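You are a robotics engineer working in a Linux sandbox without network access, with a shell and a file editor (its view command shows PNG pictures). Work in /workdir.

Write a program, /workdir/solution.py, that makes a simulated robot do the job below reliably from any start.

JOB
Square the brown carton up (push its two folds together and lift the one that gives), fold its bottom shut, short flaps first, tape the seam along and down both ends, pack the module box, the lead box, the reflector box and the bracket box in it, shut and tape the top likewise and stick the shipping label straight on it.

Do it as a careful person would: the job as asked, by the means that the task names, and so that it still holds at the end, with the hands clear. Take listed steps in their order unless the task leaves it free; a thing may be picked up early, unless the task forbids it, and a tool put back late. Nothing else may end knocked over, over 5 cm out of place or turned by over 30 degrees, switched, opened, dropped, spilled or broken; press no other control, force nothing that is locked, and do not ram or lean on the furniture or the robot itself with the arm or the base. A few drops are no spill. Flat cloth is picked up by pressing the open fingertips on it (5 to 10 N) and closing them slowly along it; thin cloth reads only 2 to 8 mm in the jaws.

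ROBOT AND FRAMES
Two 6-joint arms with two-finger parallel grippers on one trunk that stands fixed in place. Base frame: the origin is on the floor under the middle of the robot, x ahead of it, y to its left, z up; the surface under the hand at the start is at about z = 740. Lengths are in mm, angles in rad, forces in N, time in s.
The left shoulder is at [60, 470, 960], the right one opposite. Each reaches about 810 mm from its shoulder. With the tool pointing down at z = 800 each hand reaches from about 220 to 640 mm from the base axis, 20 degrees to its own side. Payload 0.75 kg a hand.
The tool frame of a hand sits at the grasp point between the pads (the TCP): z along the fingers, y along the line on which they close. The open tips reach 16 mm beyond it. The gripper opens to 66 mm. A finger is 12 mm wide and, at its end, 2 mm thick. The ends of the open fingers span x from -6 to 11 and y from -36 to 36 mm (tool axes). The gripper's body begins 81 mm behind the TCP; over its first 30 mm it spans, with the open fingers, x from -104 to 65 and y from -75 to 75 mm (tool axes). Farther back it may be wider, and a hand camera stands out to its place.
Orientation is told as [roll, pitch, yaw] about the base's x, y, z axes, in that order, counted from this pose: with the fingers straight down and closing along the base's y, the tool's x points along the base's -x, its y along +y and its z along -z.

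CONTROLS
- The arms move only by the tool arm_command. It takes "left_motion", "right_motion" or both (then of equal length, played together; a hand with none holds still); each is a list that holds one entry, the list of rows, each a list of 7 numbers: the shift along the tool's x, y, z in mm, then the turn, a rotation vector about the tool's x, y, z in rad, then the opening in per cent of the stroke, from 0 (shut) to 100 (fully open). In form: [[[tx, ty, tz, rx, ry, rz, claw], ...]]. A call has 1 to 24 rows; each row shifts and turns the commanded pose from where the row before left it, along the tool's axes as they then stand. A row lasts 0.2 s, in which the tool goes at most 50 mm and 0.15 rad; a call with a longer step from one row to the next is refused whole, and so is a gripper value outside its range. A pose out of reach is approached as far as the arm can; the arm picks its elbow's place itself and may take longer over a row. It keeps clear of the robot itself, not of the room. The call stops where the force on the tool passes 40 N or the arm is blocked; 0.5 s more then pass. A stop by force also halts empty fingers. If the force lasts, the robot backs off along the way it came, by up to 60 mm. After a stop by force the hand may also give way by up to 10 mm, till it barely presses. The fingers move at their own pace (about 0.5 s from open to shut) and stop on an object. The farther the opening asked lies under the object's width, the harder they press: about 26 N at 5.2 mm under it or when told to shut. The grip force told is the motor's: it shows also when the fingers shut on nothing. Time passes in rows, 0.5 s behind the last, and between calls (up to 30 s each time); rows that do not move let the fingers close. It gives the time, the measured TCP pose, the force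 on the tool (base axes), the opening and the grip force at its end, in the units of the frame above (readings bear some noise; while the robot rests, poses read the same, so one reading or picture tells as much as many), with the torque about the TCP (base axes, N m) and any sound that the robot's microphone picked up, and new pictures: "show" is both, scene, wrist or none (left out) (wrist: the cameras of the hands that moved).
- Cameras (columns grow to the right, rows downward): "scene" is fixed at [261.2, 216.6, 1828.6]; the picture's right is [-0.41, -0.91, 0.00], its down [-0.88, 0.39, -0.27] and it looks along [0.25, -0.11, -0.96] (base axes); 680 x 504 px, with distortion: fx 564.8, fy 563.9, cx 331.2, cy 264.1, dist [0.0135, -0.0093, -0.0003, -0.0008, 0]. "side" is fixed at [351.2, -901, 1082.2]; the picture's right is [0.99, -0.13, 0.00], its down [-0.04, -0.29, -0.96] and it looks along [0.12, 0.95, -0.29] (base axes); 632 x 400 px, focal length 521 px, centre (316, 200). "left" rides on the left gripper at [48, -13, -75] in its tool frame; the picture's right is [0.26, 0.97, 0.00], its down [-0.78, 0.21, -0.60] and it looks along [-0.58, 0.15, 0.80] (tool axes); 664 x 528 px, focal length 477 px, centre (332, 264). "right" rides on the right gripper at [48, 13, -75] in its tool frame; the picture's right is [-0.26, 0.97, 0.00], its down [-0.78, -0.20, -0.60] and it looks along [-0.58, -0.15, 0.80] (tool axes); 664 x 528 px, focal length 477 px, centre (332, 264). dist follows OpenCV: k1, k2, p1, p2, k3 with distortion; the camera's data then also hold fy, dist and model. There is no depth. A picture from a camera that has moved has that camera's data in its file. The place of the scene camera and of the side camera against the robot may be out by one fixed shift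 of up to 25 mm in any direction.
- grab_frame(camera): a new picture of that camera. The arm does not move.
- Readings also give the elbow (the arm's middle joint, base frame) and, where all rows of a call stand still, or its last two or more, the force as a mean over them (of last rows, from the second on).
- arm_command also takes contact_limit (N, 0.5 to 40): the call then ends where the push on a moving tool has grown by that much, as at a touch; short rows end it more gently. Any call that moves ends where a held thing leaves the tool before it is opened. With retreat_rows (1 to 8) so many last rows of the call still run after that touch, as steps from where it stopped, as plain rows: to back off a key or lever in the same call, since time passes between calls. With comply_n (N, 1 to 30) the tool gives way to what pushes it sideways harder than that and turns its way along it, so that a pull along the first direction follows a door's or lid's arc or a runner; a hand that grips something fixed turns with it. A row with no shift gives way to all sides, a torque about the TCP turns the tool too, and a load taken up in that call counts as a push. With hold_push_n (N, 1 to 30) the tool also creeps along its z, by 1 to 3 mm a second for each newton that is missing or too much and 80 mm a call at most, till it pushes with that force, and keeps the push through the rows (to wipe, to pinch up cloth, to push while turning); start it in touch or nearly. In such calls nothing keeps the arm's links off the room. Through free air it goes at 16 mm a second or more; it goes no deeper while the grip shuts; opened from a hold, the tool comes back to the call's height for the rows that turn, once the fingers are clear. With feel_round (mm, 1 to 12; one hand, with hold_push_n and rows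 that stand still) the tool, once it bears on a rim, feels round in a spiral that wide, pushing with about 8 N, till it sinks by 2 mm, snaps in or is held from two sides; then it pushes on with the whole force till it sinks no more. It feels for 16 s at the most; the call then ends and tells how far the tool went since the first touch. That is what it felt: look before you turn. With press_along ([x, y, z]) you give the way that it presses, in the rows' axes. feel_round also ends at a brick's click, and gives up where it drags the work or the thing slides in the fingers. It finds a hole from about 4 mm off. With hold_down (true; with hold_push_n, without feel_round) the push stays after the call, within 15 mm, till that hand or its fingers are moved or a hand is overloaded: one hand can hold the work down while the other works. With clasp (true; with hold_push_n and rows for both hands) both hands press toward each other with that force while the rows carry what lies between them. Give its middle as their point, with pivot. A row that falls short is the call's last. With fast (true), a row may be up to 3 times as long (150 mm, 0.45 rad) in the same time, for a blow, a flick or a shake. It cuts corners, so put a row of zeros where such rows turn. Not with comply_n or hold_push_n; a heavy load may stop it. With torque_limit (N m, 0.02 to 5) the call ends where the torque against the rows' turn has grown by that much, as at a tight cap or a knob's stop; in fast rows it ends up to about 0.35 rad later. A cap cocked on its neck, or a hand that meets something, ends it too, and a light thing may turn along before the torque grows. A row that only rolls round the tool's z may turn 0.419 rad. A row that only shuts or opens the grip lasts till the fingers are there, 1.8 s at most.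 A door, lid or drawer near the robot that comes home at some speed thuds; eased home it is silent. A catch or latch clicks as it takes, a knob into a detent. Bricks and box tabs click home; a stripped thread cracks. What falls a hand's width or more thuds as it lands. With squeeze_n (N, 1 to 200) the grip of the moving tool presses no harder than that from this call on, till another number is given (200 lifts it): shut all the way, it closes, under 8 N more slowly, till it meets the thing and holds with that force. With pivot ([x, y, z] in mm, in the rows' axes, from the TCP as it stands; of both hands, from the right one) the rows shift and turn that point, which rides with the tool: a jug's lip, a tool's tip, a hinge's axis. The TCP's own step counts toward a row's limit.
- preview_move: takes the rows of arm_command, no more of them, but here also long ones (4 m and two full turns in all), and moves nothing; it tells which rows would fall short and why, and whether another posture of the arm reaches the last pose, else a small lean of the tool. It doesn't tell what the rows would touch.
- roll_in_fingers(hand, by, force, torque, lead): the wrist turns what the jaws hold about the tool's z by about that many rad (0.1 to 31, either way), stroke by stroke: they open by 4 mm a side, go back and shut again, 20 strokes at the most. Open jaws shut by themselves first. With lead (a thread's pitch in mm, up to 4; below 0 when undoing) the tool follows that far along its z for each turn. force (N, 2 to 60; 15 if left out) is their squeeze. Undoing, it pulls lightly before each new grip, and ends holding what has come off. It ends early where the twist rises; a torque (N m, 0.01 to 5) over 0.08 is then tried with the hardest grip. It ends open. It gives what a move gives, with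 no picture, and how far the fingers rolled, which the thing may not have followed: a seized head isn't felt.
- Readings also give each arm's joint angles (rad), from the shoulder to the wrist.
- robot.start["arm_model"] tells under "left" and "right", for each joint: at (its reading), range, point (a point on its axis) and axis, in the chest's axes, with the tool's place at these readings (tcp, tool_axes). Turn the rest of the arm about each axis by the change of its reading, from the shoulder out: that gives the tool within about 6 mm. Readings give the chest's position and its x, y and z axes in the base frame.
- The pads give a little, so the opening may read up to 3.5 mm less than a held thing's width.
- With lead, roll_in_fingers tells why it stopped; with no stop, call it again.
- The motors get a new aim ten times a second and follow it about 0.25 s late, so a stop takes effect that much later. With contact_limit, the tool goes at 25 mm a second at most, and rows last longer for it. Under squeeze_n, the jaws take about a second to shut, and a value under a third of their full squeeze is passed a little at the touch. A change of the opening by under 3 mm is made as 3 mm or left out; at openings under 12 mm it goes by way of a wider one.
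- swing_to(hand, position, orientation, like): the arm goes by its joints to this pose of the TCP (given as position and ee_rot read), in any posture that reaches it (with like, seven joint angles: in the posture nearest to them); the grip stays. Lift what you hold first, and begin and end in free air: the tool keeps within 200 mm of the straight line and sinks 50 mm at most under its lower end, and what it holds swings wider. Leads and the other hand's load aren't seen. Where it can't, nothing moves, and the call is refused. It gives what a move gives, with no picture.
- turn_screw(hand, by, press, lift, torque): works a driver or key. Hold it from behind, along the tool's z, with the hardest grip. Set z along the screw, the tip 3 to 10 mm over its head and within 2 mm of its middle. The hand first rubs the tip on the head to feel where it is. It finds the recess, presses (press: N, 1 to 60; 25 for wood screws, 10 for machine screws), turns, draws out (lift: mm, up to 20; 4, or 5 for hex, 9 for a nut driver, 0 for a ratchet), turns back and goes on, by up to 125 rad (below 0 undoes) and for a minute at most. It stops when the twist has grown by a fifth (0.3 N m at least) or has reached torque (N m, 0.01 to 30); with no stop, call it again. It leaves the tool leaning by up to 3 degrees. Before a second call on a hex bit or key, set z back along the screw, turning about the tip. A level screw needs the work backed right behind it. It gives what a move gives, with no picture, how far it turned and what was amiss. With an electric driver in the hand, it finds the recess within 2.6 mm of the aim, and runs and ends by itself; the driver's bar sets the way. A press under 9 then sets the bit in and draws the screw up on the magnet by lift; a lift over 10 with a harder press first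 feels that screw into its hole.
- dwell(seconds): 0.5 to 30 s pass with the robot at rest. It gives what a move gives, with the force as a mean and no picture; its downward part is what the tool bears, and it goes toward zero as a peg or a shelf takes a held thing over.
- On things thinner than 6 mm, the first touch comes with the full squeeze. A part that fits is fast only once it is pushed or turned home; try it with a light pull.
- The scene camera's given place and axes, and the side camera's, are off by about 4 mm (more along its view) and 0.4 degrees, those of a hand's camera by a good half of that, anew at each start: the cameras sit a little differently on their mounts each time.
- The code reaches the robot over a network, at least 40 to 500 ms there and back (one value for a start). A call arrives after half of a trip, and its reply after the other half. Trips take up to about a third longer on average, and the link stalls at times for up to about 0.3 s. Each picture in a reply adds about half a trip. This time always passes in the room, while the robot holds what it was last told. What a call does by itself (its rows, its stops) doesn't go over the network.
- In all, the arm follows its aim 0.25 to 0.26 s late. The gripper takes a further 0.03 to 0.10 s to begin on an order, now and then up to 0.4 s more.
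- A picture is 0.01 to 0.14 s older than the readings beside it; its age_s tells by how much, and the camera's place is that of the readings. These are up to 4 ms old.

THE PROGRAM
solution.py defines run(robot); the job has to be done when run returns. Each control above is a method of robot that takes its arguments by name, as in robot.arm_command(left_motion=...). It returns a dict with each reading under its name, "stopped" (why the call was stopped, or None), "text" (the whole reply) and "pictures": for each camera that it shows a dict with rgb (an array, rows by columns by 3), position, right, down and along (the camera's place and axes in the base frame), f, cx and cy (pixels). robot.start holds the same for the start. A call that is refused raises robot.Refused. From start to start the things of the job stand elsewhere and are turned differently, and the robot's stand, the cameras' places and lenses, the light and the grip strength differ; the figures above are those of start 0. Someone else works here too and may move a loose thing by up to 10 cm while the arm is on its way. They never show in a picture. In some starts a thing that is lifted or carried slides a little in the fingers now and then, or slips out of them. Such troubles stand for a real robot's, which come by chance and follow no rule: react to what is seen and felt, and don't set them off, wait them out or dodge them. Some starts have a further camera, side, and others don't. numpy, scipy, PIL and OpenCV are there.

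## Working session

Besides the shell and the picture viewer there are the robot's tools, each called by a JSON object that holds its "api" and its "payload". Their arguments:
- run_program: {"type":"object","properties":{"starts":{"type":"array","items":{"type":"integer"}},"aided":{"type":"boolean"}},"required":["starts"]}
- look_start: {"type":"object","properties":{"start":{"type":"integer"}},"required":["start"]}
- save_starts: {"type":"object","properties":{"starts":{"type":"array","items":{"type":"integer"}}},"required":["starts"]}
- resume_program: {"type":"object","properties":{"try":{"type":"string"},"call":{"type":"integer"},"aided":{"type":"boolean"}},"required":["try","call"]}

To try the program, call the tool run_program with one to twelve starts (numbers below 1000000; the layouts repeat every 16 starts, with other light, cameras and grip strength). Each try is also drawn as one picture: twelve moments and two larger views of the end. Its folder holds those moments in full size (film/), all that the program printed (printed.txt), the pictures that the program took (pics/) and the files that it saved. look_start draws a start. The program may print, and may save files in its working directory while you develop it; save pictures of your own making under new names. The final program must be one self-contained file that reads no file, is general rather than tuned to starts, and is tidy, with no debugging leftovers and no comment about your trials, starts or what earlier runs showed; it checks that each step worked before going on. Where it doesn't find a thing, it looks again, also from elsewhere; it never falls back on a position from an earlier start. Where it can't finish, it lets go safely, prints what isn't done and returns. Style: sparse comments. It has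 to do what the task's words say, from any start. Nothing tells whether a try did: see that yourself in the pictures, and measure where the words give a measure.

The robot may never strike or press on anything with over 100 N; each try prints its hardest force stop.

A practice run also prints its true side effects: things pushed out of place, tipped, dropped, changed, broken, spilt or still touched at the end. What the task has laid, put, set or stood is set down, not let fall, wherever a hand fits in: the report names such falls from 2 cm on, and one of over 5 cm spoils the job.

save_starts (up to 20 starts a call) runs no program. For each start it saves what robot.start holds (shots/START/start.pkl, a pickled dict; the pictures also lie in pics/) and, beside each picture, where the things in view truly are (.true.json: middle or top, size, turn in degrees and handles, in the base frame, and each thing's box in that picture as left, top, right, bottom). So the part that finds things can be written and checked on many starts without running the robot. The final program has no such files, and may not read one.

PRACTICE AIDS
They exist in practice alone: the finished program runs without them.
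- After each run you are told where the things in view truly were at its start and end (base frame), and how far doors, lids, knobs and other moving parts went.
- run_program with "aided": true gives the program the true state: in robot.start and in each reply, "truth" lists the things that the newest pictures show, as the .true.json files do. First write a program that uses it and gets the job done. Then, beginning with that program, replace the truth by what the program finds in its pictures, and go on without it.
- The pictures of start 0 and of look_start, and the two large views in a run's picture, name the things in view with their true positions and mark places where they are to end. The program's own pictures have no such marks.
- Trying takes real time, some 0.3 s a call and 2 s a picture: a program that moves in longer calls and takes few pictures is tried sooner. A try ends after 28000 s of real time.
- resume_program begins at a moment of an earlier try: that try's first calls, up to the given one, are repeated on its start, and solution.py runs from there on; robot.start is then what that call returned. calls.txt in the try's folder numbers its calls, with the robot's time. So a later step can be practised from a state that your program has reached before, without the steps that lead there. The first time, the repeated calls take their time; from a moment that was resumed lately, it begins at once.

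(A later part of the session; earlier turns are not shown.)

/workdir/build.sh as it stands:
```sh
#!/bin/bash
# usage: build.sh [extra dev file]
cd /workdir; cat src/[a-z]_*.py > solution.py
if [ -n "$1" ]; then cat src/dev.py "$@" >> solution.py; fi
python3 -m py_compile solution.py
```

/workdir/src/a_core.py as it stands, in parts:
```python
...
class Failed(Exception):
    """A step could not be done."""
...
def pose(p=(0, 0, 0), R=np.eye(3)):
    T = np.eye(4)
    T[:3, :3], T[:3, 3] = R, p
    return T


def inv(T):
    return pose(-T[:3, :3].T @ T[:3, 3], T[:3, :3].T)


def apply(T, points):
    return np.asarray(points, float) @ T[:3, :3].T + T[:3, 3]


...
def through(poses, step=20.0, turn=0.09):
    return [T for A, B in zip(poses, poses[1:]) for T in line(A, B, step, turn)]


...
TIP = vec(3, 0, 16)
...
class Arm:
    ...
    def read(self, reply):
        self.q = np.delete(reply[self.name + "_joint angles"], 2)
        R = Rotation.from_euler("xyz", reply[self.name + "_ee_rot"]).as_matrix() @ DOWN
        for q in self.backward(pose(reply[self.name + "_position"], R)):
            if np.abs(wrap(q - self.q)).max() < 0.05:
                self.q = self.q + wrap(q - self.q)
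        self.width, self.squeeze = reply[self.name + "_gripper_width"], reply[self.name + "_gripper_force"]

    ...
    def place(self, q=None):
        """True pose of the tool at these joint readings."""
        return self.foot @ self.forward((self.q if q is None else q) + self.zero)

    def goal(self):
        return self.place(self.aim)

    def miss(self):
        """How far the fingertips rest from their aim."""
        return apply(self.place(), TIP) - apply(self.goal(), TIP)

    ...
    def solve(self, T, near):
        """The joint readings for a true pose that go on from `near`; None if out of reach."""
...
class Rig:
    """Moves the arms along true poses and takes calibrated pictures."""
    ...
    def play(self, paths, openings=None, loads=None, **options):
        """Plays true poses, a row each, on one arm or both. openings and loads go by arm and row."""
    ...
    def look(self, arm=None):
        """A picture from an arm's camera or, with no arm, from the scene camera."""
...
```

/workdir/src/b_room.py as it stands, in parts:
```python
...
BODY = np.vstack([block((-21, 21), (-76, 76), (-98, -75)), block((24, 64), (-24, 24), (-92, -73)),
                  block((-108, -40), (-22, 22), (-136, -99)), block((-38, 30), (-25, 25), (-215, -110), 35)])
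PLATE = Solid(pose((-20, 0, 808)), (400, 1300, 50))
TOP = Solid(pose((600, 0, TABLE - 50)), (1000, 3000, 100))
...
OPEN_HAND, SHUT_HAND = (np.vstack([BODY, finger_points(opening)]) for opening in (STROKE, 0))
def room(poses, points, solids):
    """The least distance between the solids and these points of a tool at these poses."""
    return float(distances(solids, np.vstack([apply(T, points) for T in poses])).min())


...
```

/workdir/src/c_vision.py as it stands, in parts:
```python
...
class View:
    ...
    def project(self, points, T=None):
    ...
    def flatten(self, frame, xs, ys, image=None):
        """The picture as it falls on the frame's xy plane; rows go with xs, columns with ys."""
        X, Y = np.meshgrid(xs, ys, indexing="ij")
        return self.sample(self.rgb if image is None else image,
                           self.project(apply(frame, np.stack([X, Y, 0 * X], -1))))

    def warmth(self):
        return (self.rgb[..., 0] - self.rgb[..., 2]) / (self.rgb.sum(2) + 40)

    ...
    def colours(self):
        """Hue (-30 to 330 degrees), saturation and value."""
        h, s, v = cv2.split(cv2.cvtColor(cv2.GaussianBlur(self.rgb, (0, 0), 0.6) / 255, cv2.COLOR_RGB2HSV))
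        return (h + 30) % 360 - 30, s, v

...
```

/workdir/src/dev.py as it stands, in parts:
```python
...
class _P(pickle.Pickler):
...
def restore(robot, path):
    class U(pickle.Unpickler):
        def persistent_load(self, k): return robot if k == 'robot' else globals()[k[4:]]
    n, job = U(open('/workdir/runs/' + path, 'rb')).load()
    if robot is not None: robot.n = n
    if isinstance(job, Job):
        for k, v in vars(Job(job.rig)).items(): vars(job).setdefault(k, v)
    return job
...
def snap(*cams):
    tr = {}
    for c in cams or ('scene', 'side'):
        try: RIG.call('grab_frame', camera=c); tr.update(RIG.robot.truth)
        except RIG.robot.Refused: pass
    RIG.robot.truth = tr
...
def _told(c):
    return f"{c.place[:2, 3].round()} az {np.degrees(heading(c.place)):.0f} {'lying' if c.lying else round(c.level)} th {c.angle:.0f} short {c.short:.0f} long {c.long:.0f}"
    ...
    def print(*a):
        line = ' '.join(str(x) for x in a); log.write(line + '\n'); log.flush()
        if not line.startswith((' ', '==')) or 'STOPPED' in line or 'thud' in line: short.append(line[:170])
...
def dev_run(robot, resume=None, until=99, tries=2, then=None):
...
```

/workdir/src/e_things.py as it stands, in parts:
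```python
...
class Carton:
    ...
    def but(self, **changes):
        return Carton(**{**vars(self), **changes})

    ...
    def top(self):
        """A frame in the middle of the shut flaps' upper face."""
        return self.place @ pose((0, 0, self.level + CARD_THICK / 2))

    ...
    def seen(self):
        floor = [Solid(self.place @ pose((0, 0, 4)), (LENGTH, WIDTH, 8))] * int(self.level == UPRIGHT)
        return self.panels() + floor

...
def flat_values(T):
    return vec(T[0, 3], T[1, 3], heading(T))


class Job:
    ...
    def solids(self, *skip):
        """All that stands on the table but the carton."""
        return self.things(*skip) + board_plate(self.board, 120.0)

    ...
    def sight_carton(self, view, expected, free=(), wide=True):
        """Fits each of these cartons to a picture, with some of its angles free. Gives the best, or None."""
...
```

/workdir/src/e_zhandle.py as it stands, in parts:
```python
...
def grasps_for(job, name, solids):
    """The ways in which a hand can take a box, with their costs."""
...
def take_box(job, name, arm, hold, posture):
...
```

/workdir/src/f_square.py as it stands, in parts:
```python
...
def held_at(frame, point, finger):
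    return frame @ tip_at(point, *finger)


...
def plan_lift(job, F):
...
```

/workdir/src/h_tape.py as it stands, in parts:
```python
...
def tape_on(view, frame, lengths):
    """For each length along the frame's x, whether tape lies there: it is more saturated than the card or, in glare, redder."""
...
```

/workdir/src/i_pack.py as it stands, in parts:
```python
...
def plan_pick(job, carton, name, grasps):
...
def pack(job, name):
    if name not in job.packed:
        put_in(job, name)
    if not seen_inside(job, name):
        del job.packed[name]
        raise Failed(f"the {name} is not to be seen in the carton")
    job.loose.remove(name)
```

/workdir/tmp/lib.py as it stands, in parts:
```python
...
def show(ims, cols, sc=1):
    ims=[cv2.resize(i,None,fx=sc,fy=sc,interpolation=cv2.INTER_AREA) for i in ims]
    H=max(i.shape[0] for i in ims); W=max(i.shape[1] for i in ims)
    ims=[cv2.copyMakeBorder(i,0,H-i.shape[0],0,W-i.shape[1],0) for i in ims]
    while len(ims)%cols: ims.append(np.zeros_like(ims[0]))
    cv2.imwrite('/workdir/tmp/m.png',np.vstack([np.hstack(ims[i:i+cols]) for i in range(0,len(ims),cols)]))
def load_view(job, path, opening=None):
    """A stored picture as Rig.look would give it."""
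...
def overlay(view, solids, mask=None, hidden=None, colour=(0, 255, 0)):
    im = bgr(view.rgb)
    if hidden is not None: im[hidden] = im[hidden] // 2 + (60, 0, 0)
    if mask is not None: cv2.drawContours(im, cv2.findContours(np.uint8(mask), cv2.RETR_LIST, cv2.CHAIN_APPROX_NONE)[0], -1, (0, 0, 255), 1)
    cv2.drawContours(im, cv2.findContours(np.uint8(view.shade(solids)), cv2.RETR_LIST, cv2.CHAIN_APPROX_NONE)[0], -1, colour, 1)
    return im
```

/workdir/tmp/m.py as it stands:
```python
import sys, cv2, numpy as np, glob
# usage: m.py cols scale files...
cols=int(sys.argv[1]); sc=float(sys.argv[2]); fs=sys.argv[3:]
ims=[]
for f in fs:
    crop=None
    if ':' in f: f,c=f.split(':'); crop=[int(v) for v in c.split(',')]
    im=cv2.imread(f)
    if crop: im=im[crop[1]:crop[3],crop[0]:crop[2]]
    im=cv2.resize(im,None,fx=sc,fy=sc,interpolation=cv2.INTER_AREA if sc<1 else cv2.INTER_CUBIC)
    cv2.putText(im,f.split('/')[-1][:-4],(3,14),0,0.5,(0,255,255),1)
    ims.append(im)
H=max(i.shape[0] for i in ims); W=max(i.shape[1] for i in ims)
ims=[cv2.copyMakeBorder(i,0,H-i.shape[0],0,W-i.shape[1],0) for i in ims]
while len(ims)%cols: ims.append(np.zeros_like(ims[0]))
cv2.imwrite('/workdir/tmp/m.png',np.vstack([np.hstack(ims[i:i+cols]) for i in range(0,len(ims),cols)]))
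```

View /workdir/tmp/m.png

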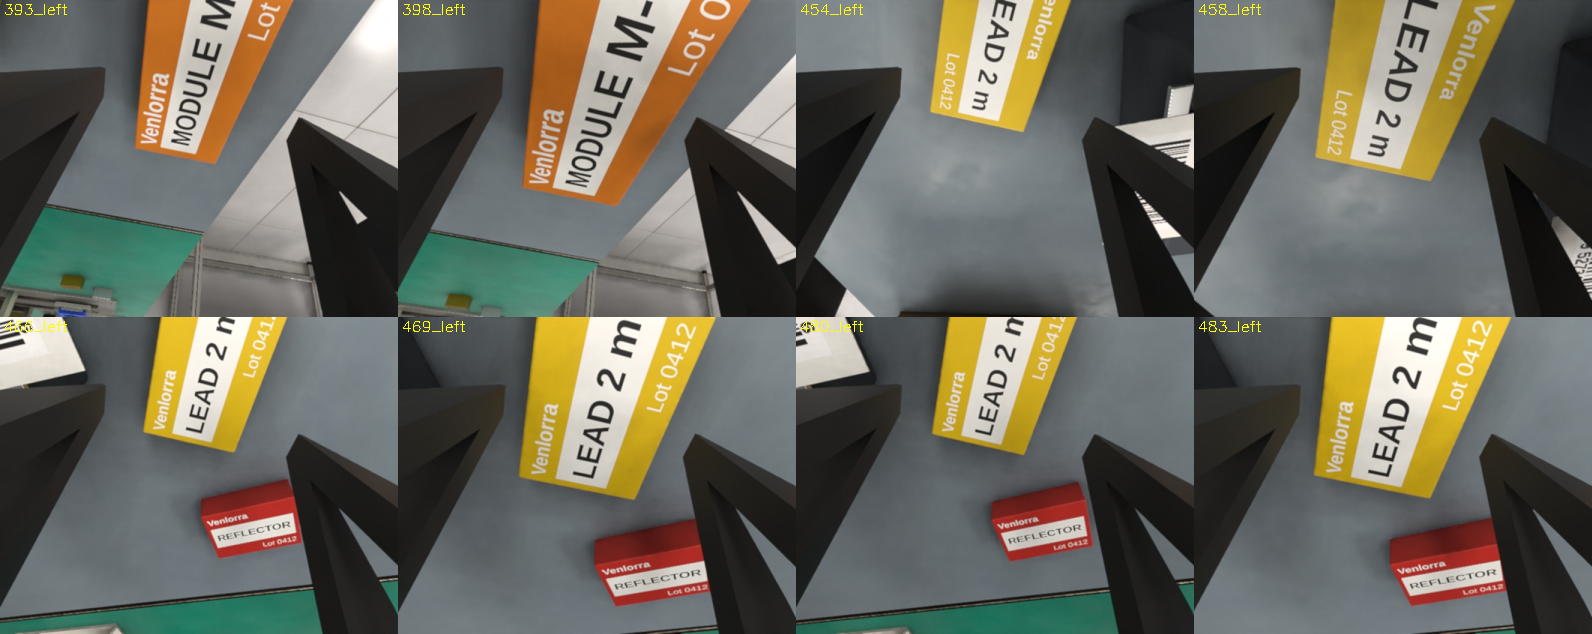

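```bash
cd /workdir; cat > tmp/r.py <<'E'
def run(robot):
    def f(job):
        move = Rig.move
        def slow(rig, arm, *poses, step=25.0, turn=0.1, **k):
            if not k: return move(rig, arm, *poses, step=step, turn=turn)
            B = job.places['lead box']
            print('box', flat_values(B) * (1, 1, 57.3), 'z axis', arm.goal()[:3, 2] * 100, 'q', np.degrees(arm.aim), 'way', arm.way, 'trim', np.degrees(arm.trim))
            for T in through([arm.goal(), *poses], 4.7, 0.1):
                rig.play({arm: [T]})
                print('tip in box', apply(inv(B) @ arm.place(), TIP), 'miss', inv(B)[:3, :3] @ arm.miss(), 'F', rig.robot.last['left_contact_force'], arm.width)
                if apply(inv(B) @ arm.place(), TIP)[2] < 20: rig.look(arm)
            snap('scene', 'side', 'left')
            print(rig.robot.truth['lead box'])
            raise Failed('enough')
        Rig.move = slow
        pack(job, 'lead box')
    dev_run(robot, '112_start49/ck_11_shove_module.pkl', until=1, tries=1, then=f)
E
./build.sh tmp/r.py
```

```text
(no output)
```

{"api": "resume_program", "payload": {"try": "112_start49", "call": 407, "aided": true}}

```text
start 49: the program ran to its end; ended at 1088 s after 26 calls; force stops 0; side effects: wp carton is still touched; wp carton front bottom is still touched; picture: runs/114_start49/film.png
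truly, at the start (base frame, mm): brown carton middle [475.0, 155.0, 742.0], turned -90.0 degrees; module box middle [365.0, 415.0, 758.0], turned -88.0 degrees; brown carton inside top [430.0, 155.0, 818.0], turned -90.0 degrees; lead box middle [509.0, 433.0, 755.0], turned -116.0 degrees; reflector box middle [497.0, 560.0, 751.0], turned -174.0 degrees; bracket box middle [362.0, -408.0, 756.0], turned 43.0 degrees; shipping label middle [605.0, 370.0, 815.0], turned -90.0 degrees; brown carton left bottom flap middle [390.0, 190.0, 748.0], turned to 0.0 degrees (shut 90.0, open 0.0); brown carton left wall middle [475.0, 190.0, 748.0], turned to 2.0 degrees (shut 90.0, open 0.0); label feeder middle [631.0, 370.0, 777.0], turned -90.0 degrees; brown carton front bottom flap middle [386.0, 155.0, 742.0], turned to 0.0 degrees (shut 90.0, open 0.0); brown carton left top flap middle [560.0, 190.0, 748.0], turned to 0.0 degrees (shut 90.0, open 0.0); red tape gun middle [504.0, -209.0, 769.0], turned 0.0 degrees
truly, at the end (base frame, mm): brown carton middle [251.0, 58.0, 802.0], turned -69.0 degrees; module box middle [448.0, -5.0, 758.0], turned 112.0 degrees; brown carton inside top [243.0, 40.0, 888.0], turned -69.0 degrees; lead box middle [509.0, 433.0, 755.0], turned -116.0 degrees; reflector box middle [497.0, 560.0, 751.0], turned -174.0 degrees; bracket box middle [362.0, -408.0, 756.0], turned 43.0 degrees; shipping label middle [605.0, 370.0, 815.0], turned -90.0 degrees
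truly, parts that move: brown carton left bottom flap turns from 90 (shut) to 0 (open) degrees: 0 at the start, -2.2 to 4.1 on the way, -1.2 at the end; brown carton left wall turns from 90 (shut) to 0 (open) degrees: 2 at the start, 2 to 122.7 on the way, 12.5 at the end; brown carton front bottom flap turns from 90 (shut) to 0 (open) degrees: 0 at the start, -2.5 to 2.8 on the way, 1.3 at the end; brown carton left top flap turns from 90 (shut) to 0 (open) degrees: 0 at the start, -2.4 to 0 on the way, -1.2 at the end; brown carton front top flap turns from 90 (shut) to 0 (open) degrees: 0 at the start, -3.8 to 2.9 on the way, 1.3 at the end; brown carton back top flap turns from 90 (shut) to 0 (open) degrees: 0 at the start, -7.4 to 2.4 on the way, 0.3 at the end; brown carton back wall turns from 90 (shut) to 0 (open) degrees: 178 at the start, 57.3 to 178 on the way, 167.5 at the end; brown carton back bottom flap turns from 90 (shut) to 0 (open) degrees: 0 at the start, -7.7 to 1.1 on the way, 0.6 at the end
GAVE UP Failed('the carton is not as it should be') ['pack:2684', 'put_in:2663', 'survey:2979', 'survey:1388', 'check:22']
== ck_failed: call 431 t 1087 cpu 5
end [433] | true [([251.0, 58.0, 802.0], -69.0, 23)]
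```

```bash
cd /workdir; grep "ck_01" runs/112_start49/log.txt; cat > tmp/r.py <<'E'
def run(robot):
    def f(job):
        late = restore(job.rig.robot.__class__(job.rig.robot._r), '112_start49/ck_11_shove_module.pkl')
        _, (arm, hold, posture) = plan_pick(late, late.carton, 'lead box', grasps_for(late, 'lead box', late.solids('lead box')))
        move = Rig.move
        def slow(rig, arm, *poses, step=25.0, turn=0.1, **k):
            if not k: return move(rig, arm, *poses, step=step, turn=turn)
            B = job.places['lead box']
            print('box', flat_values(B) * (1, 1, 57.3), 'z axis', arm.goal()[:3, 2] * 100, 'q', np.degrees(arm.aim), 'way', arm.way, 'trim', np.degrees(arm.trim))
            for T in through([arm.goal(), *poses], 4.7, 0.1):
                rig.play({arm: [T]})
                print('tip in box', apply(inv(B) @ arm.place(), TIP), 'miss', inv(B)[:3, :3] @ arm.miss(), 'F', rig.robot.last['left_contact_force'], arm.width)
            snap('scene', 'side', 'left')
            print(rig.robot.truth['lead box'])
            move(rig, arm, poses[-1] @ pose((0, 0, -70)))
            raise Failed('enough')
        for Rig.move in (slow, move):
            try: take_box(job, 'lead box', job.rig.left, hold, posture)
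            except Failed as e: print(e, apply(inv(job.places['lead box']) @ job.rig.left.place(), TIP))
        snap('scene', 'side', 'left')
    dev_run(robot, '112_start49/ck_01_take_stock.pkl', until=1, tries=1, then=f)
E
./build.sh tmp/r.py; sed -n '/^class Arm/,/^class Rig/p' src/a_core.py
```

```text
== ck_01_take_stock: call 57 t 85 cpu 5
class Arm:
    """Kinematics of one arm, its calibration, and what it was last told."""

    def __init__(self, name, start):
        self.name = name
        self.side = 1 if name == "left" else -1
        model = start["arm_model"][name]
        self.shoulder = vec(*model["point"][1]) + start["chest position"]
        self.calibrate(np.zeros(18))
        self.read(start)
        self.q = np.delete(model["at"], 2)
        self.aim, self.way, self.trim = self.q.copy(), np.zeros(6), np.zeros(6)
        self.told = self.forward(self.q)
        self.claw = 100.0
        self.load = []
        self.carried = np.zeros((0, 3))
        self.mount = inv(self.told) @ camera_pose(start["pictures"][name])

    def calibrate(self, x):
        """x: joint zeros, shift and turn of the arm's foot, shift and turn of its camera."""
        self.zero = x[:6]
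        self.foot = pose(self.shoulder + x[6:9], from_rotvec(x[9:12])) @ pose(-self.shoulder)
        self.lens = pose(x[12:15], from_rotvec(x[15:18]))

    def read(self, reply):
        self.q = np.delete(reply[self.name + "_joint angles"], 2)
        R = Rotation.from_euler("xyz", reply[self.name + "_ee_rot"]).as_matrix() @ DOWN
        for q in self.backward(pose(reply[self.name + "_position"], R)):
            if np.abs(wrap(q - self.q)).max() < 0.05:
                self.q = self.q + wrap(q - self.q)
        self.width, self.squeeze = reply[self.name + "_gripper_width"], reply[self.name + "_gripper_force"]

    def links(self, q):
        """Joint axes, elbow, wrist and tool orientation of the nominal arm."""
        m = -self.side
        A = rot_z(m * q[0])
        B = A @ rot_y(q[1] + q[2])
        C = B @ rot_z(m * q[3])
        R = C @ rot_y(q[4]) @ rot_z(m * q[5])
        elbow = self.shoulder + UPPER * (A @ rot_y(q[1] + CRANK))[:, 2]
        axes = np.array([m * EZ, A[:, 1], A[:, 1], m * B[:, 2], C[:, 1], m * R[:, 2]])
        return axes, elbow, elbow + FORE * B[:, 2], R

    def forward(self, q):
        _, _, wrist, R = self.links(q)
        return pose(wrist + HAND * R[:, 2], R)

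    def backward(self, T):
        m = -self.side
        d = T[:3, 3] - HAND * T[:3, 2] - self.shoulder
        c = (d @ d - UPPER ** 2 - FORE ** 2) / (2 * UPPER * FORE)
        if abs(c) > 1:
            return []
        bend = np.arccos(c)
        lean = np.arctan2(np.hypot(d[0], d[1]), d[2]) - np.arctan2(FORE * np.sin(bend), UPPER + FORE * c)
        yaw = np.arctan2(d[1], d[0])
        M = (rot_z(yaw) @ rot_y(lean + bend)).T @ T[:3, :3]
        return [vec(m * yaw, lean - CRANK, bend + CRANK, m * np.arctan2(s * M[1, 2], s * M[0, 2]),
                    s * np.arccos(np.clip(M[2, 2], -1, 1)), m * np.arctan2(s * M[2, 1], -s * M[2, 0]))
                for s in (1, -1)]

    def place(self, q=None):
        """True pose of the tool at these joint readings."""
        return self.foot @ self.forward((self.q if q is None else q) + self.zero)

    def goal(self):
        return self.place(self.aim)

    def miss(self):
        """How far the fingertips rest from their aim."""
        return apply(self.place(), TIP) - apply(self.goal(), TIP)

    def postures(self, T):
        return [q - self.zero for q in self.backward(inv(self.foot) @ T)]

    def solve(self, T, near):
        """The joint readings for a true pose that go on from `near`; None if out of reach."""
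        found = [near + wrap(q - near) for q in self.postures(T)]
        if not found:
            return None
        q = min(found, key=lambda q: np.abs(q - near).sum())
        # At the wrist's dead point the forearm need not roll.
        roll = (q[3] - near[3]) * (abs(q[4]) < 0.05)
        return q + (0, 0, 0, -roll, q[4] * (np.cos(roll) - 1), roll)

    def torque(self, q, force, point, first=5):
        """Joint torques (N m) from a force at a point carried by joint `first`."""
        axes, elbow, wrist, _ = self.links(q)
        centres = np.array([self.shoulder, self.shoulder, elbow, wrist, wrist, wrist])
        t = (axes * np.cross(point - centres, force)).sum(1) / 1000
        t[first + 1:] = 0
        return t

    def lag(self, q, way):
        """How far each joint rests from its command, by gravity and by friction against `way`."""
        _, elbow, wrist, R = self.links(q)
        centres = (0.3 * self.shoulder + 0.7 * elbow, 0.4 * elbow + 0.6 * wrist,
                   wrist + 40 * R[:, 2], wrist + R @ (-12, 0, 100))
        t = sum(self.torque(q, -9.81 * m * EZ, c, j) for m, c, j in zip(MASSES, centres, (1, 2, 4, 5)))
        sag = vec(0, 0.23 + 0.145 * t[1], 0.25, 0.57 * t[3], 0.47 * t[4], 0)
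        return rad(sag - way * vec(0.19, 0.51 + 0.078 * t[1], 0.52, 0.2, 0.25, 0.22))

    def command_for(self, q, load=()):
        """Takes q as the next aim and gives the angles to tell; a load is (force, point in the tool)."""
        self.way = np.clip(self.way + (q - self.aim) / rad(0.07), -1, 1)
        self.aim = q
        T = self.forward(q)
        bend = sum(self.torque(q, f, apply(T, p)) for f, p in (*self.load, *load)) / STIFFNESS
        told = q - self.lag(q, self.way) - bend + self.trim
        return np.clip(told, LOW + vec(0, 0, CRANK + 0.03, 0, 0, 0), HIGH)


def camera_pose(picture):
    return pose(picture["position"], Rotation.from_matrix(
        np.column_stack([picture["right"], picture["down"], picture["along"]])).as_matrix())


class Rig:
```

{"api": "resume_program", "payload": {"try": "112_start49", "call": 57, "aided": true}}

```text
start 49: the program ran to its end; ended at 121 s after 31 calls; force stops 0; side effects: wp label is still touched; picture: runs/115_start49/film.png
truly, at the start (base frame, mm): brown carton middle [475.0, 155.0, 742.0], turned -90.0 degrees; module box middle [365.0, 415.0, 758.0], turned -88.0 degrees; brown carton inside top [430.0, 155.0, 818.0], turned -90.0 degrees; lead box middle [509.0, 433.0, 755.0], turned -116.0 degrees; reflector box middle [497.0, 560.0, 751.0], turned -174.0 degrees; bracket box middle [362.0, -408.0, 756.0], turned 43.0 degrees; shipping label middle [605.0, 370.0, 815.0], turned -90.0 degrees; brown carton left bottom flap middle [390.0, 190.0, 748.0], turned to 0.0 degrees (shut 90.0, open 0.0); brown carton left wall middle [475.0, 190.0, 748.0], turned to 2.0 degrees (shut 90.0, open 0.0); label feeder middle [631.0, 370.0, 777.0], turned -90.0 degrees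; brown carton front bottom flap middle [386.0, 155.0, 742.0], turned to 0.0 degrees (shut 90.0, open 0.0); brown carton left top flap middle [560.0, 190.0, 748.0], turned to 0.0 degrees (shut 90.0, open 0.0); red tape gun middle [504.0, -209.0, 769.0], turned 0.0 degrees
truly, at the end (base frame, mm): brown carton middle [475.0, 155.0, 742.0], turned -90.0 degrees; module box middle [365.0, 415.0, 758.0], turned -88.0 degrees; brown carton inside top [430.0, 155.0, 818.0], turned -90.0 degrees; lead box middle [509.0, 433.0, 755.0], turned -116.0 degrees; reflector box middle [497.0, 560.0, 751.0], turned -174.0 degrees; bracket box middle [362.0, -408.0, 756.0], turned 43.0 degrees; shipping label middle [605.0, 370.0, 815.0], turned -90.0 degrees; label feeder middle [631.0, 370.0, 777.0], turned -90.0 degrees; brown carton left wall middle [475.0, 190.0, 748.0], turned to 2.0 degrees (shut 90.0, open 0.0); brown carton left top flap middle [560.0, 190.0, 748.0], turned to 0.0 degrees (shut 90.0, open 0.0); brown carton left bottom flap middle [390.0, 190.0, 748.0], turned to 0.0 degrees (shut 90.0, open 0.0); brown carton front top flap middle [564.0, 155.0, 742.0], turned to 0.0 degrees (shut 90.0, open 0.0); brown carton front bottom flap middle [386.0, 155.0, 742.0], turned to 0.0 degrees (shut 90.0, open 0.0); brown carton back wall middle [475.0, 5.0, 751.0], turned to 178.0 degrees (shut 90.0, open 0.0); brown carton back top flap middle [564.0, 5.0, 751.0], turned to 0.0 degrees (shut 90.0, open 0.0); brown carton back bottom flap middle [386.0, 5.0, 751.0], turned to 0.0 degrees (shut 90.0, open 0.0)
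truly, parts that move: brown carton left bottom flap turns from 90 (shut) to 0 (open) degrees: 0 at the start, 0 to 0 on the way, 0 at the end; brown carton left wall turns from 90 (shut) to 0 (open) degrees: 2 at the start, 2 to 2 on the way, 2 at the end; brown carton front bottom flap turns from 90 (shut) to 0 (open) degrees: 0 at the start, 0 to 0 on the way, 0 at the end; brown carton left top flap turns from 90 (shut) to 0 (open) degrees: 0 at the start, 0 to 0 on the way, 0 at the end; brown carton front top flap turns from 90 (shut) to 0 (open) degrees: 0 at the start, 0 to 0 on the way, 0 at the end; brown carton back top flap turns from 90 (shut) to 0 (open) degrees: 0 at the start, 0 to 0 on the way, 0 at the end; brown carton back wall turns from 90 (shut) to 0 (open) degrees: 178 at the start, 178 to 178 on the way, 178 at the end; brown carton back bottom flap turns from 90 (shut) to 0 (open) degrees: 0 at the start, 0 to 0 on the way, 0 at the end
box [504.8 430.9  63.7] z axis [   0.    0. -100.] q [   4.6   31.1   97.2    1.3   49.7 -111.5] way [ 1.  1. -1.  1.  1. -1.] trim [ 0.2  0.1 -0.3  0.   0.1  0.1]
tip in box [-0.7 -0.8 27.3] miss [-0.7 -0.8  4. ] F [-5.4, 1.4, 9.1] 64.6
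tip in box [-2.5 -0.6 22. ] miss [-2.5 -0.6  3.3] F [-4.0, 0.9, 9.0] 64.6
tip in box [-3.2 -0.5 18.6] miss [-3.2 -0.5  4.6] F [-6.5, 0.1, 10.9] 64.3
tip in box [-3.4 -0.8 15. ] miss [-3.4 -0.8  5.7] F [-10.5, 1.5, 14.2] 63.8
tip in box [-3.8 -0.7 12.2] miss [-3.8 -0.7  7.6] F [-12.9, 1.9, 17.4] 63.4
tip in box [-4.6 -0.3  5.8] miss [-4.6 -0.3  5.8] F [-12.9, 1.7, 14.4] 63.5
{'name': 'lead box', 'centre': [509.0, 433.0, 755.0], 'size': [80.0, 55.0, 30.0], 'yaw': -116.0, 'tilt': 0, 'foot_top_z': [740.0, 770.0]}
enough [-4.  -2.8 71.5]
   #85 arm_command: stopped in row 6 (left hand): the force on the tool changed by as much as was asked; the commanded pose now lies on the row's line, as far along as the tool got | STOPPED stopped in row 6 (left hand):
stopped in row 6 (left hand): the force on the tool changed by as much as was asked; the commanded pose now lies on the row's line, as far along as the tool got [-2.5  3.2  6.1]
```

```bash
cd /workdir; tail -22 runs/112_start47/log.txt | cut -c1-190 | head -16; sed -n 596,606p runs/112_start47/calls.txt | tr '\n' ';'; ls runs/112_start47/pics/*.png | sed 's/.*\///' | awk -F_ '$1>625' | tr '\n' ' '; echo; sed -n 1,60p runs/112_start56/log.txt | cut -c1-190 | grep -v "^open flat"; sed -n 76,92p runs/112_start56/calls.txt | tr '\n' ';'
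```

```text
  survey [487] [404.  34.] az -10 103 th 90 short 0 long -57 | true [([398.0, -42.0, 792.0], 168.0, 90)]
  glance [503] | true [411.  34. 792.] az -12 axis [  0   0 100] th 87 bb=90 bt=-57 fb=90 ft=-60
== ck_14_pack: call 517 t 1199 cpu 43
  survey [518] [404.  34.] az -10 103 th 90 short 0 long -57 | true [([398.0, -42.0, 792.0], 168.0, 90)]
  glance [526] | true [411.  34. 792.] az -12 axis [  0   0 100] th 87 bb=90 bt=-57 fb=90 ft=-60
  survey [536] [402.  -4.] az -51 103 th 90 short 0 long -57 | true [([351.0, -54.0, 792.0], 128.0, 90)]
  glance [544] | true [410.  -4. 792.] az -52 axis [  0   0 100] th 87 bt=-56 ft=-58 lb=90 rb=90
== ck_15_fold_short_flaps: call 560 t 1456 cpu 47
  survey [567] [404.  -7.] az -51 103 th 90 short 88 long -57 | true [([353.0, -57.0, 792.0], 128.0, 90)]
  glance [577] | true [412.  -7. 792.] az -52 axis [  0   0 100] th 87 bb=90 bt=-56 fb=90 ft=-58 lt=91 rt=95
  survey [586] [402.  -8.] az -39 103 th 90 short 88 long -57 | true [([362.0, -69.0, 792.0], 140.0, 90)]
  glance [599] | true [410.  -8. 792.] az -40 axis [  0   0 100] th 87 bb=90 bt=-55 fb=90 ft=-58 lb=90 lt=91 rt=93
   #604 arm_command: stopped in row 2 (right hand): the force on the tool passed its limit at 40 N (the readings are from after the stop); the commanded pose is now the measured one | STOPPE
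fold long flaps: stopped in row 2 (right hand): the force on the tool passed its limit at 40 N (the readings are from after the stop); the commanded pose is now the measured one
    misses left [0. 0. 0.] F [0.0, 0.4, 2.8] w 0.0 right [0. 0. 0.] F [-4.4, -2.7, 3.6] w 0.0
fold long flaps: the carton is not as it should be
596 1528.6 s swing_to;597 1530.2 s swing_to;598 1532.8 s arm_command;599 1533.1 s grab_frame;600 1535.0 s arm_command;601 1540.2 s arm_command;602 1542.8 s arm_command;603 1545.0 s arm_command;604 1546.2 s arm_command;605 1549.2 s arm_command;606 1552.2 s arm_command;627_scene.png 640_scene.png 655_scene.png 661_left.png 670_right.png 674_scene.png 679_left.png 687_right.png 691_scene.png 692_side.png 
== ck_00_calibrate: call 55 t 70 cpu 4
  survey [57] [475. -43.] az 0 lying th 2 short 0 long 0 | true [([475.0, -45.0, 742.0], -90.0, 0)] tape gun [ 504.  -406.1   -0.4] label [604.7 170.7   0.4] module box [356.3 291.5  65.4] l
== ck_01_take_stock: call 57 t 70 cpu 5
  survey [58] [475. -44.] az 0 lying th 1 short 0 long 0 | true [([475.0, -45.0, 742.0], -90.0, 0)]
  survey [59] [475. -43.] az 0 lying th 2 short 0 long 0 | true [([475.0, -45.0, 742.0], -90.0, 0)]
  glance [67] | true [ 475. -120.  746.] az 90 axis [100   0   0] th 2 
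  glance [87] | true [ 462. -133.  746.] az 84 axis [ 99 -11   0] th 2 
   #90 arm_command: stopped in row 2 (right hand): the force on the tool passed its limit at 42 N (the readings are from after the stop); the commanded pose is now the measured one | STOPPED
    misses left [0. 0. 0.] F [-1.9, -0.5, 5.4] w 0.0 right [0. 0. 0.] F [-3.0, -0.9, 5.9] w 65.0
  survey [99] [471. -57.] az -6 lying th 0 short 0 long 0 | true [([470.0, -58.0, 742.0], -96.0, 0)]
  survey [100] [470. -57.] az -6 lying th 2 short 0 long 0 | true [([470.0, -58.0, 742.0], -96.0, 0)]
  glance [112] | true [ 462. -133.  746.] az 84 axis [ 99 -11   0] th 2 
   #114 arm_command: stopped in row 4 (right hand): the force on the tool passed its limit at 42 N (the readings are from after the stop); the commanded pose is now the measured one | STOPPE
    misses left [0. 0. 0.] F [-1.6, 2.0, 2.9] w 0.0 right [0. 0. 0.] F [-1.5, 0.1, 5.7] w 65.3
  survey [123] [471. -57.] az -6 lying th 0 short 0 long 0 | true [([470.0, -58.0, 742.0], -96.0, 0)]
  survey [124] [470. -57.] az -6 lying th 2 short 0 long 0 | true [([470.0, -58.0, 742.0], -96.0, 0)]
  glance [136] | true [ 462. -133.  746.] az 84 axis [ 99 -11   0] th 2 
   #139 arm_command: stopped in row 2 (right hand): the force on the tool passed its limit at 44 N (the readings are from after the stop); the commanded pose is now the measured one | STOPPE
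    misses left [0. 0. 0.] F [-0.8, -2.3, 5.8] w 0.0 right [0. 0. 0.] F [-1.9, -0.9, 6.1] w 65.0
GAVE UP Failed('stopped in row 2 (right hand): the force on the tool passed its limit at 44 N (the readings are from after the stop); the commanded pose is now the measured one') ['open_flat
== ck_failed: call 141 t 191 cpu 11
end [143] | true [ 462. -133.  746.] az 84 axis [ 99 -11   0] th 2 
76 97.0 s arm_command;77 98.5 s arm_command;78 100.5 s swing_to;79 102.3 s swing_to;80 103.4 s dwell;81 103.5 s grab_frame;82 105.1 s arm_command;83 106.8 s swing_to;84 108.3 s swing_to;85 110.1 s arm_command;86 112.1 s swing_to;87 112.2 s grab_frame;88 114.1 s arm_command;89 115.5 s arm_command;90 116.3 s arm_command;91 119.3 s arm_command;92 122.1 s arm_command;
```

```bash
cd /workdir; ls runs/112_start56/pics/*.png | sed 's/.*\///' | awk -F_ '$1>80' | tr '\n' ' '; python3 tmp/m.py 3 0.8 runs/112_start47/pics/640_scene.png runs/112_start47/pics/691_scene.png runs/112_start47/pics/692_side.png $(ls runs/112_start56/pics/*scene.png | tail -2) $(ls runs/112_start56/pics/*side.png | tail -1); cat > tmp/a3.py <<'E'
exec(open('/workdir/tmp/lib.py').read())
job=restore(None,'112_start56/ck_failed.pkl')
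F=job.carton.place
c,(x,f),q=plan_lift(job,F); print(c,x,f[0][:,2]*100,np.degrees(q))
T=held_at(F,(x,-268,0),f); print(T[:3,3], room([T],OPEN_HAND,job.solids()), room([T],OPEN_HAND,[PLATE]), room([T],BODY,[TOP]), job.edge, flat_values(job.places['tape gun']))
a=job.rig.right; print(np.degrees(a.zero), np.degrees(a.solve(T,q)))
E
python3 tmp/a3.py
```

```text
096_left.png 103_scene.png 117_scene.png 118_scene.png 125_left.png 132_scene.png 145_scene.png 146_scene.png 152_left.png 159_scene.png 166_scene.png 167_side.png 0.275 -105 [ 17.3  64.6 -74.3] [ 11.6   6.4 144.1  82.   34.4 -42.5]
[ 345.8 -298.5  774.8] 23.845911026000977 77.76751708984375 39.72344970703125 288.0 [ 504.  -406.2   -0. ]
[-0.5 -0.7 -0.4  2.1  0.6 -0.5] [ 11.7  23.  143.8 104.8  36.  -70.3]
```

View /workdir/tmp/m.png

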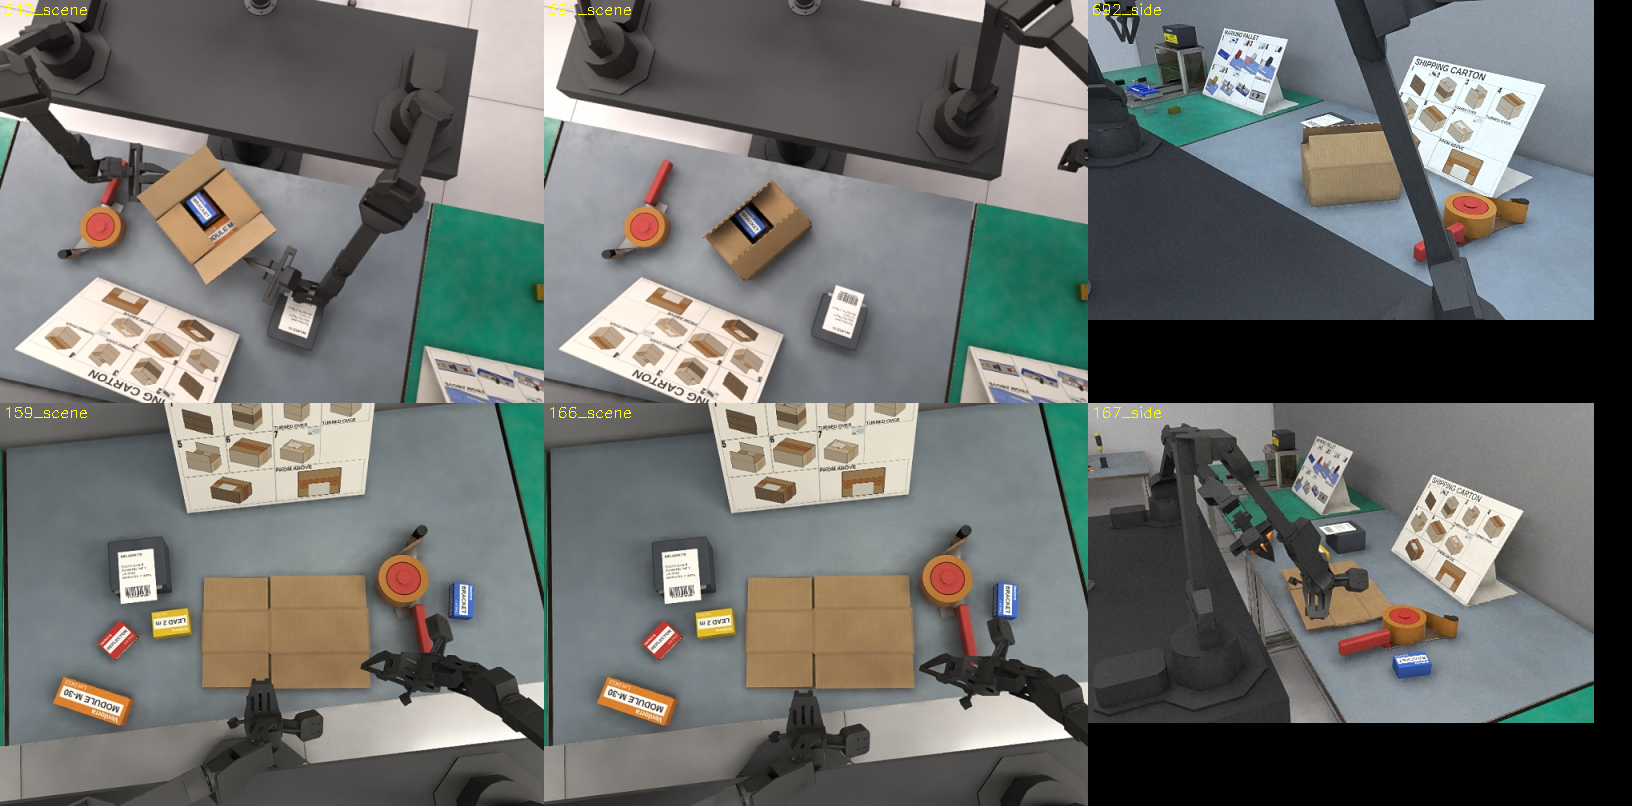

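```bash
cd /workdir; sed -n '/ck_06/,$p' runs/112_start53/log.txt | grep -v glance | cut -c1-110 | sed 's/arm_command: heard//' | tr '\n' '|' | sed 's/  */ /g' | cut -c1-2600; echo; ls runs/112_start53/pics/*.png | sed 's/.*\///' | awk -F_ '$1>290' | tr '\n' ' '
```

```text
== ck_06_fold_long_flaps: call 254 t 712 cpu 31| survey [261] [366. 15.] az -29 177 th 90 short 88 long 64 | true [([328.0, -50.0, 866.0], -29.0, 90)]| #287 : rip| #293 : rip| #294 : rip| #299 : rip| #300 : rip, rip, rip| #311 : rip, rip, rip| #315 : rip| #321 : rip| #323 : snap| survey [339] [361. 15.] az -28 177 th 90 short 88 long 65 | true [([328.0, -51.0, 866.0], -29.0, 90)] tape |tape seam: the tape does not run along the seam and down both ends| misses left [-2.1 -1.5 -1. ] F [3.3, 3.4, 1.2] w 0.0 right [-0.2 0.4 -0.4] F [4.1, -3.8, 2.9] w 45.7| survey [341] [360. 16.] az -26 177 th 90 short 88 long 89 | true [([328.0, -51.0, 866.0], -29.0, 90)]| #366 : rip| #371 : rip| #372 : rip| #377 : rip| #378 : rip, rip, rip| #381 : rip| #389 : rip, rip, rip| #394 : rip| #400 : rip| #402 : snap| survey [418] [366. 12.] az -29 177 th 90 short 88 long 95 | true [([328.0, -52.0, 866.0], -29.0, 90)] tape |tape seam: the tape does not run along the seam and down both ends| misses left [-1.8 -1.1 -0.9] F [2.9, 2.7, 1.7] w 0.0 right [-0.2 0.2 -0.9] F [5.0, -4.1, 2.4] w 45.7| survey [420] [362. 14.] az -28 177 th 90 short 88 long 63 | true [([328.0, -52.0, 866.0], -29.0, 90)]| #443 : rip| #450 : rip| #456 : rip| #457 : rip, rip, rip| #468 : rip, rip, rip| #473 : rip| #479 : rip| #482 : snap| survey [498] [361. 15.] az -26 177 th 90 short 88 long 88 | true [([329.0, -52.0, 866.0], -29.0, 90)] tape |tape seam: the tape does not run along the seam and down both ends| misses left [-2.5 -1.5 -1. ] F [4.4, 3.8, 2.6] w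 0.0 right [-0.2 0.2 -0.6] F [3.7, -4.2, 1.7] w 45.7|GAVE UP Failed('the tape does not run along the seam and down both ends') ['tape_seam:2509', 'check:22']|== ck_failed: call 499 t 1137 cpu 45|end [501] | true [([329.0, -52.0, 866.0], -29.0, 90)]|

301_scene.png 306_scene.png 319_scene.png 323_left.png 338_left.png 381_scene.png 382_scene.png 383_scene.png 387_scene.png 401_scene.png 405_left.png 418_left.png 462_scene.png 463_scene.png 464_scene.png 469_scene.png 481_scene.png 484_left.png 499_left.png 543_scene.png 544_scene.png 545_scene.png 546_side.png 
```

```bash
cd /workdir; cat > tmp/a4.py <<'E'
exec(open('/workdir/tmp/lib.py').read())
job=restore(None,'112_start53/ck_failed.pkl')
ims=[]
for p in ('381_scene','382_scene','463_scene','544_scene'):
    v=load_view(job,f'112_start53/pics/{p}.png')
    c=job.sight_carton(v,[job.carton.but(long=f) for f in (50.,90.)],('long',))
    c2=job.sight_carton(v,[job.carton.but(long=90.)])
    print(p,_told(c),_told(c2),tape_on(v,c.top(),np.arange(-102.0,103,3)).mean(),tape_on(v,c2.top(),np.arange(-102.0,103,3)).mean())
    sat=v.flatten(c2.top(),np.arange(-102.,103,20),np.arange(-60,61,10.),v.colours()[1]); 
    if p=='382_scene': print((sat*100).round()); print(v.flatten(c2.top(),np.arange(-102.,103,20),np.arange(-60,61,10.),v.rgb[...,0]-v.rgb[...,1]).round())
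    u=v.project(c.top()[None,:3,3])[0].astype(int)
    mask = cv2.GaussianBlur(v.warmth(), (0, 0), 0.7) > 0.052
    ims.append(overlay(v,c.seen(),mask)[u[1]-110:u[1]+110,u[0]-110:u[0]+110])
show(ims,4,1.8)
E
python3 tmp/a4.py
```

```text
381_scene [366.  13.] az -30 177 th 90 short 88 long 63 [366.  13.] az -29 177 th 90 short 88 long 90 0.8695652173913043 0.8695652173913043
382_scene [366.  13.] az -30 177 th 90 short 88 long 66 [366.  13.] az -29 177 th 90 short 88 long 90 0.8985507246376812 0.8985507246376812
[[38. 39. 38. 39. 28. 29. 29. 29. 30. 38. 38. 38. 37.]
 [40. 39. 39. 39. 31. 32. 32. 32. 33. 39. 39. 39. 39.]
 [38. 39. 39. 40. 34. 35. 35. 36. 37. 39. 40. 40. 40.]
 [38. 39. 38. 39. 38. 39. 39. 40. 40. 39. 39. 39. 40.]
 [38. 39. 39. 39. 42. 44. 44. 44. 45. 40. 40. 40. 40.]
 [38. 39. 39. 39. 46. 47. 48. 48. 48. 40. 39. 40. 40.]
 [40. 38. 39. 39. 50. 52. 52. 53. 52. 41. 39. 40. 39.]
 [38. 40. 39. 39. 54. 55. 56. 55. 55. 40. 40. 40. 39.]
 [39. 38. 38. 38. 57. 58. 59. 59. 58. 39. 40. 39. 39.]
 [39. 39. 40. 39. 59. 62. 61. 61. 61. 40. 40. 39. 40.]
 [38. 39. 38. 38. 62. 63. 63. 64. 63. 39. 39. 38. 39.]]
[[32. 33. 32. 31. 39. 40. 39. 41. 41. 32. 31. 31. 31.]
 [34. 33. 32. 34. 42. 45. 43. 45. 43. 31. 30. 32. 30.]
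 [32. 32. 35. 33. 44. 45. 47. 47. 46. 32. 31. 32. 32.]
 [32. 34. 33. 33. 48. 49. 49. 50. 50. 32. 31. 32. 31.]
 [33. 32. 33. 32. 50. 51. 53. 52. 51. 32. 31. 32. 32.]
 [33. 32. 33. 32. 52. 53. 55. 54. 54. 31. 31. 33. 32.]
 [33. 33. 32. 32. 55. 56. 55. 56. 56. 32. 32. 32. 33.]
 [33. 34. 33. 33. 56. 59. 59. 58. 56. 32. 32. 31. 31.]
 [34. 31. 33. 33. 58. 59. 59. 59. 58. 33. 34. 33. 31.]
 [34. 32. 32. 33. 58. 60. 61. 59. 58. 31. 32. 31. 32.]
 [32. 34. 32. 32. 59. 61. 60. 62. 60. 32. 30. 32. 32.]]
463_scene [366.  12.] az -29 177 th 90 short 88 long 95 [366.  12.] az -29 177 th 90 short 88 long 90 0.8695652173913043 0.8695652173913043
544_scene [367.  12.] az -29 177 th 90 short 88 long 120 [367.  12.] az -29 177 th 90 short 88 long 90 0.8985507246376812 0.8985507246376812
```

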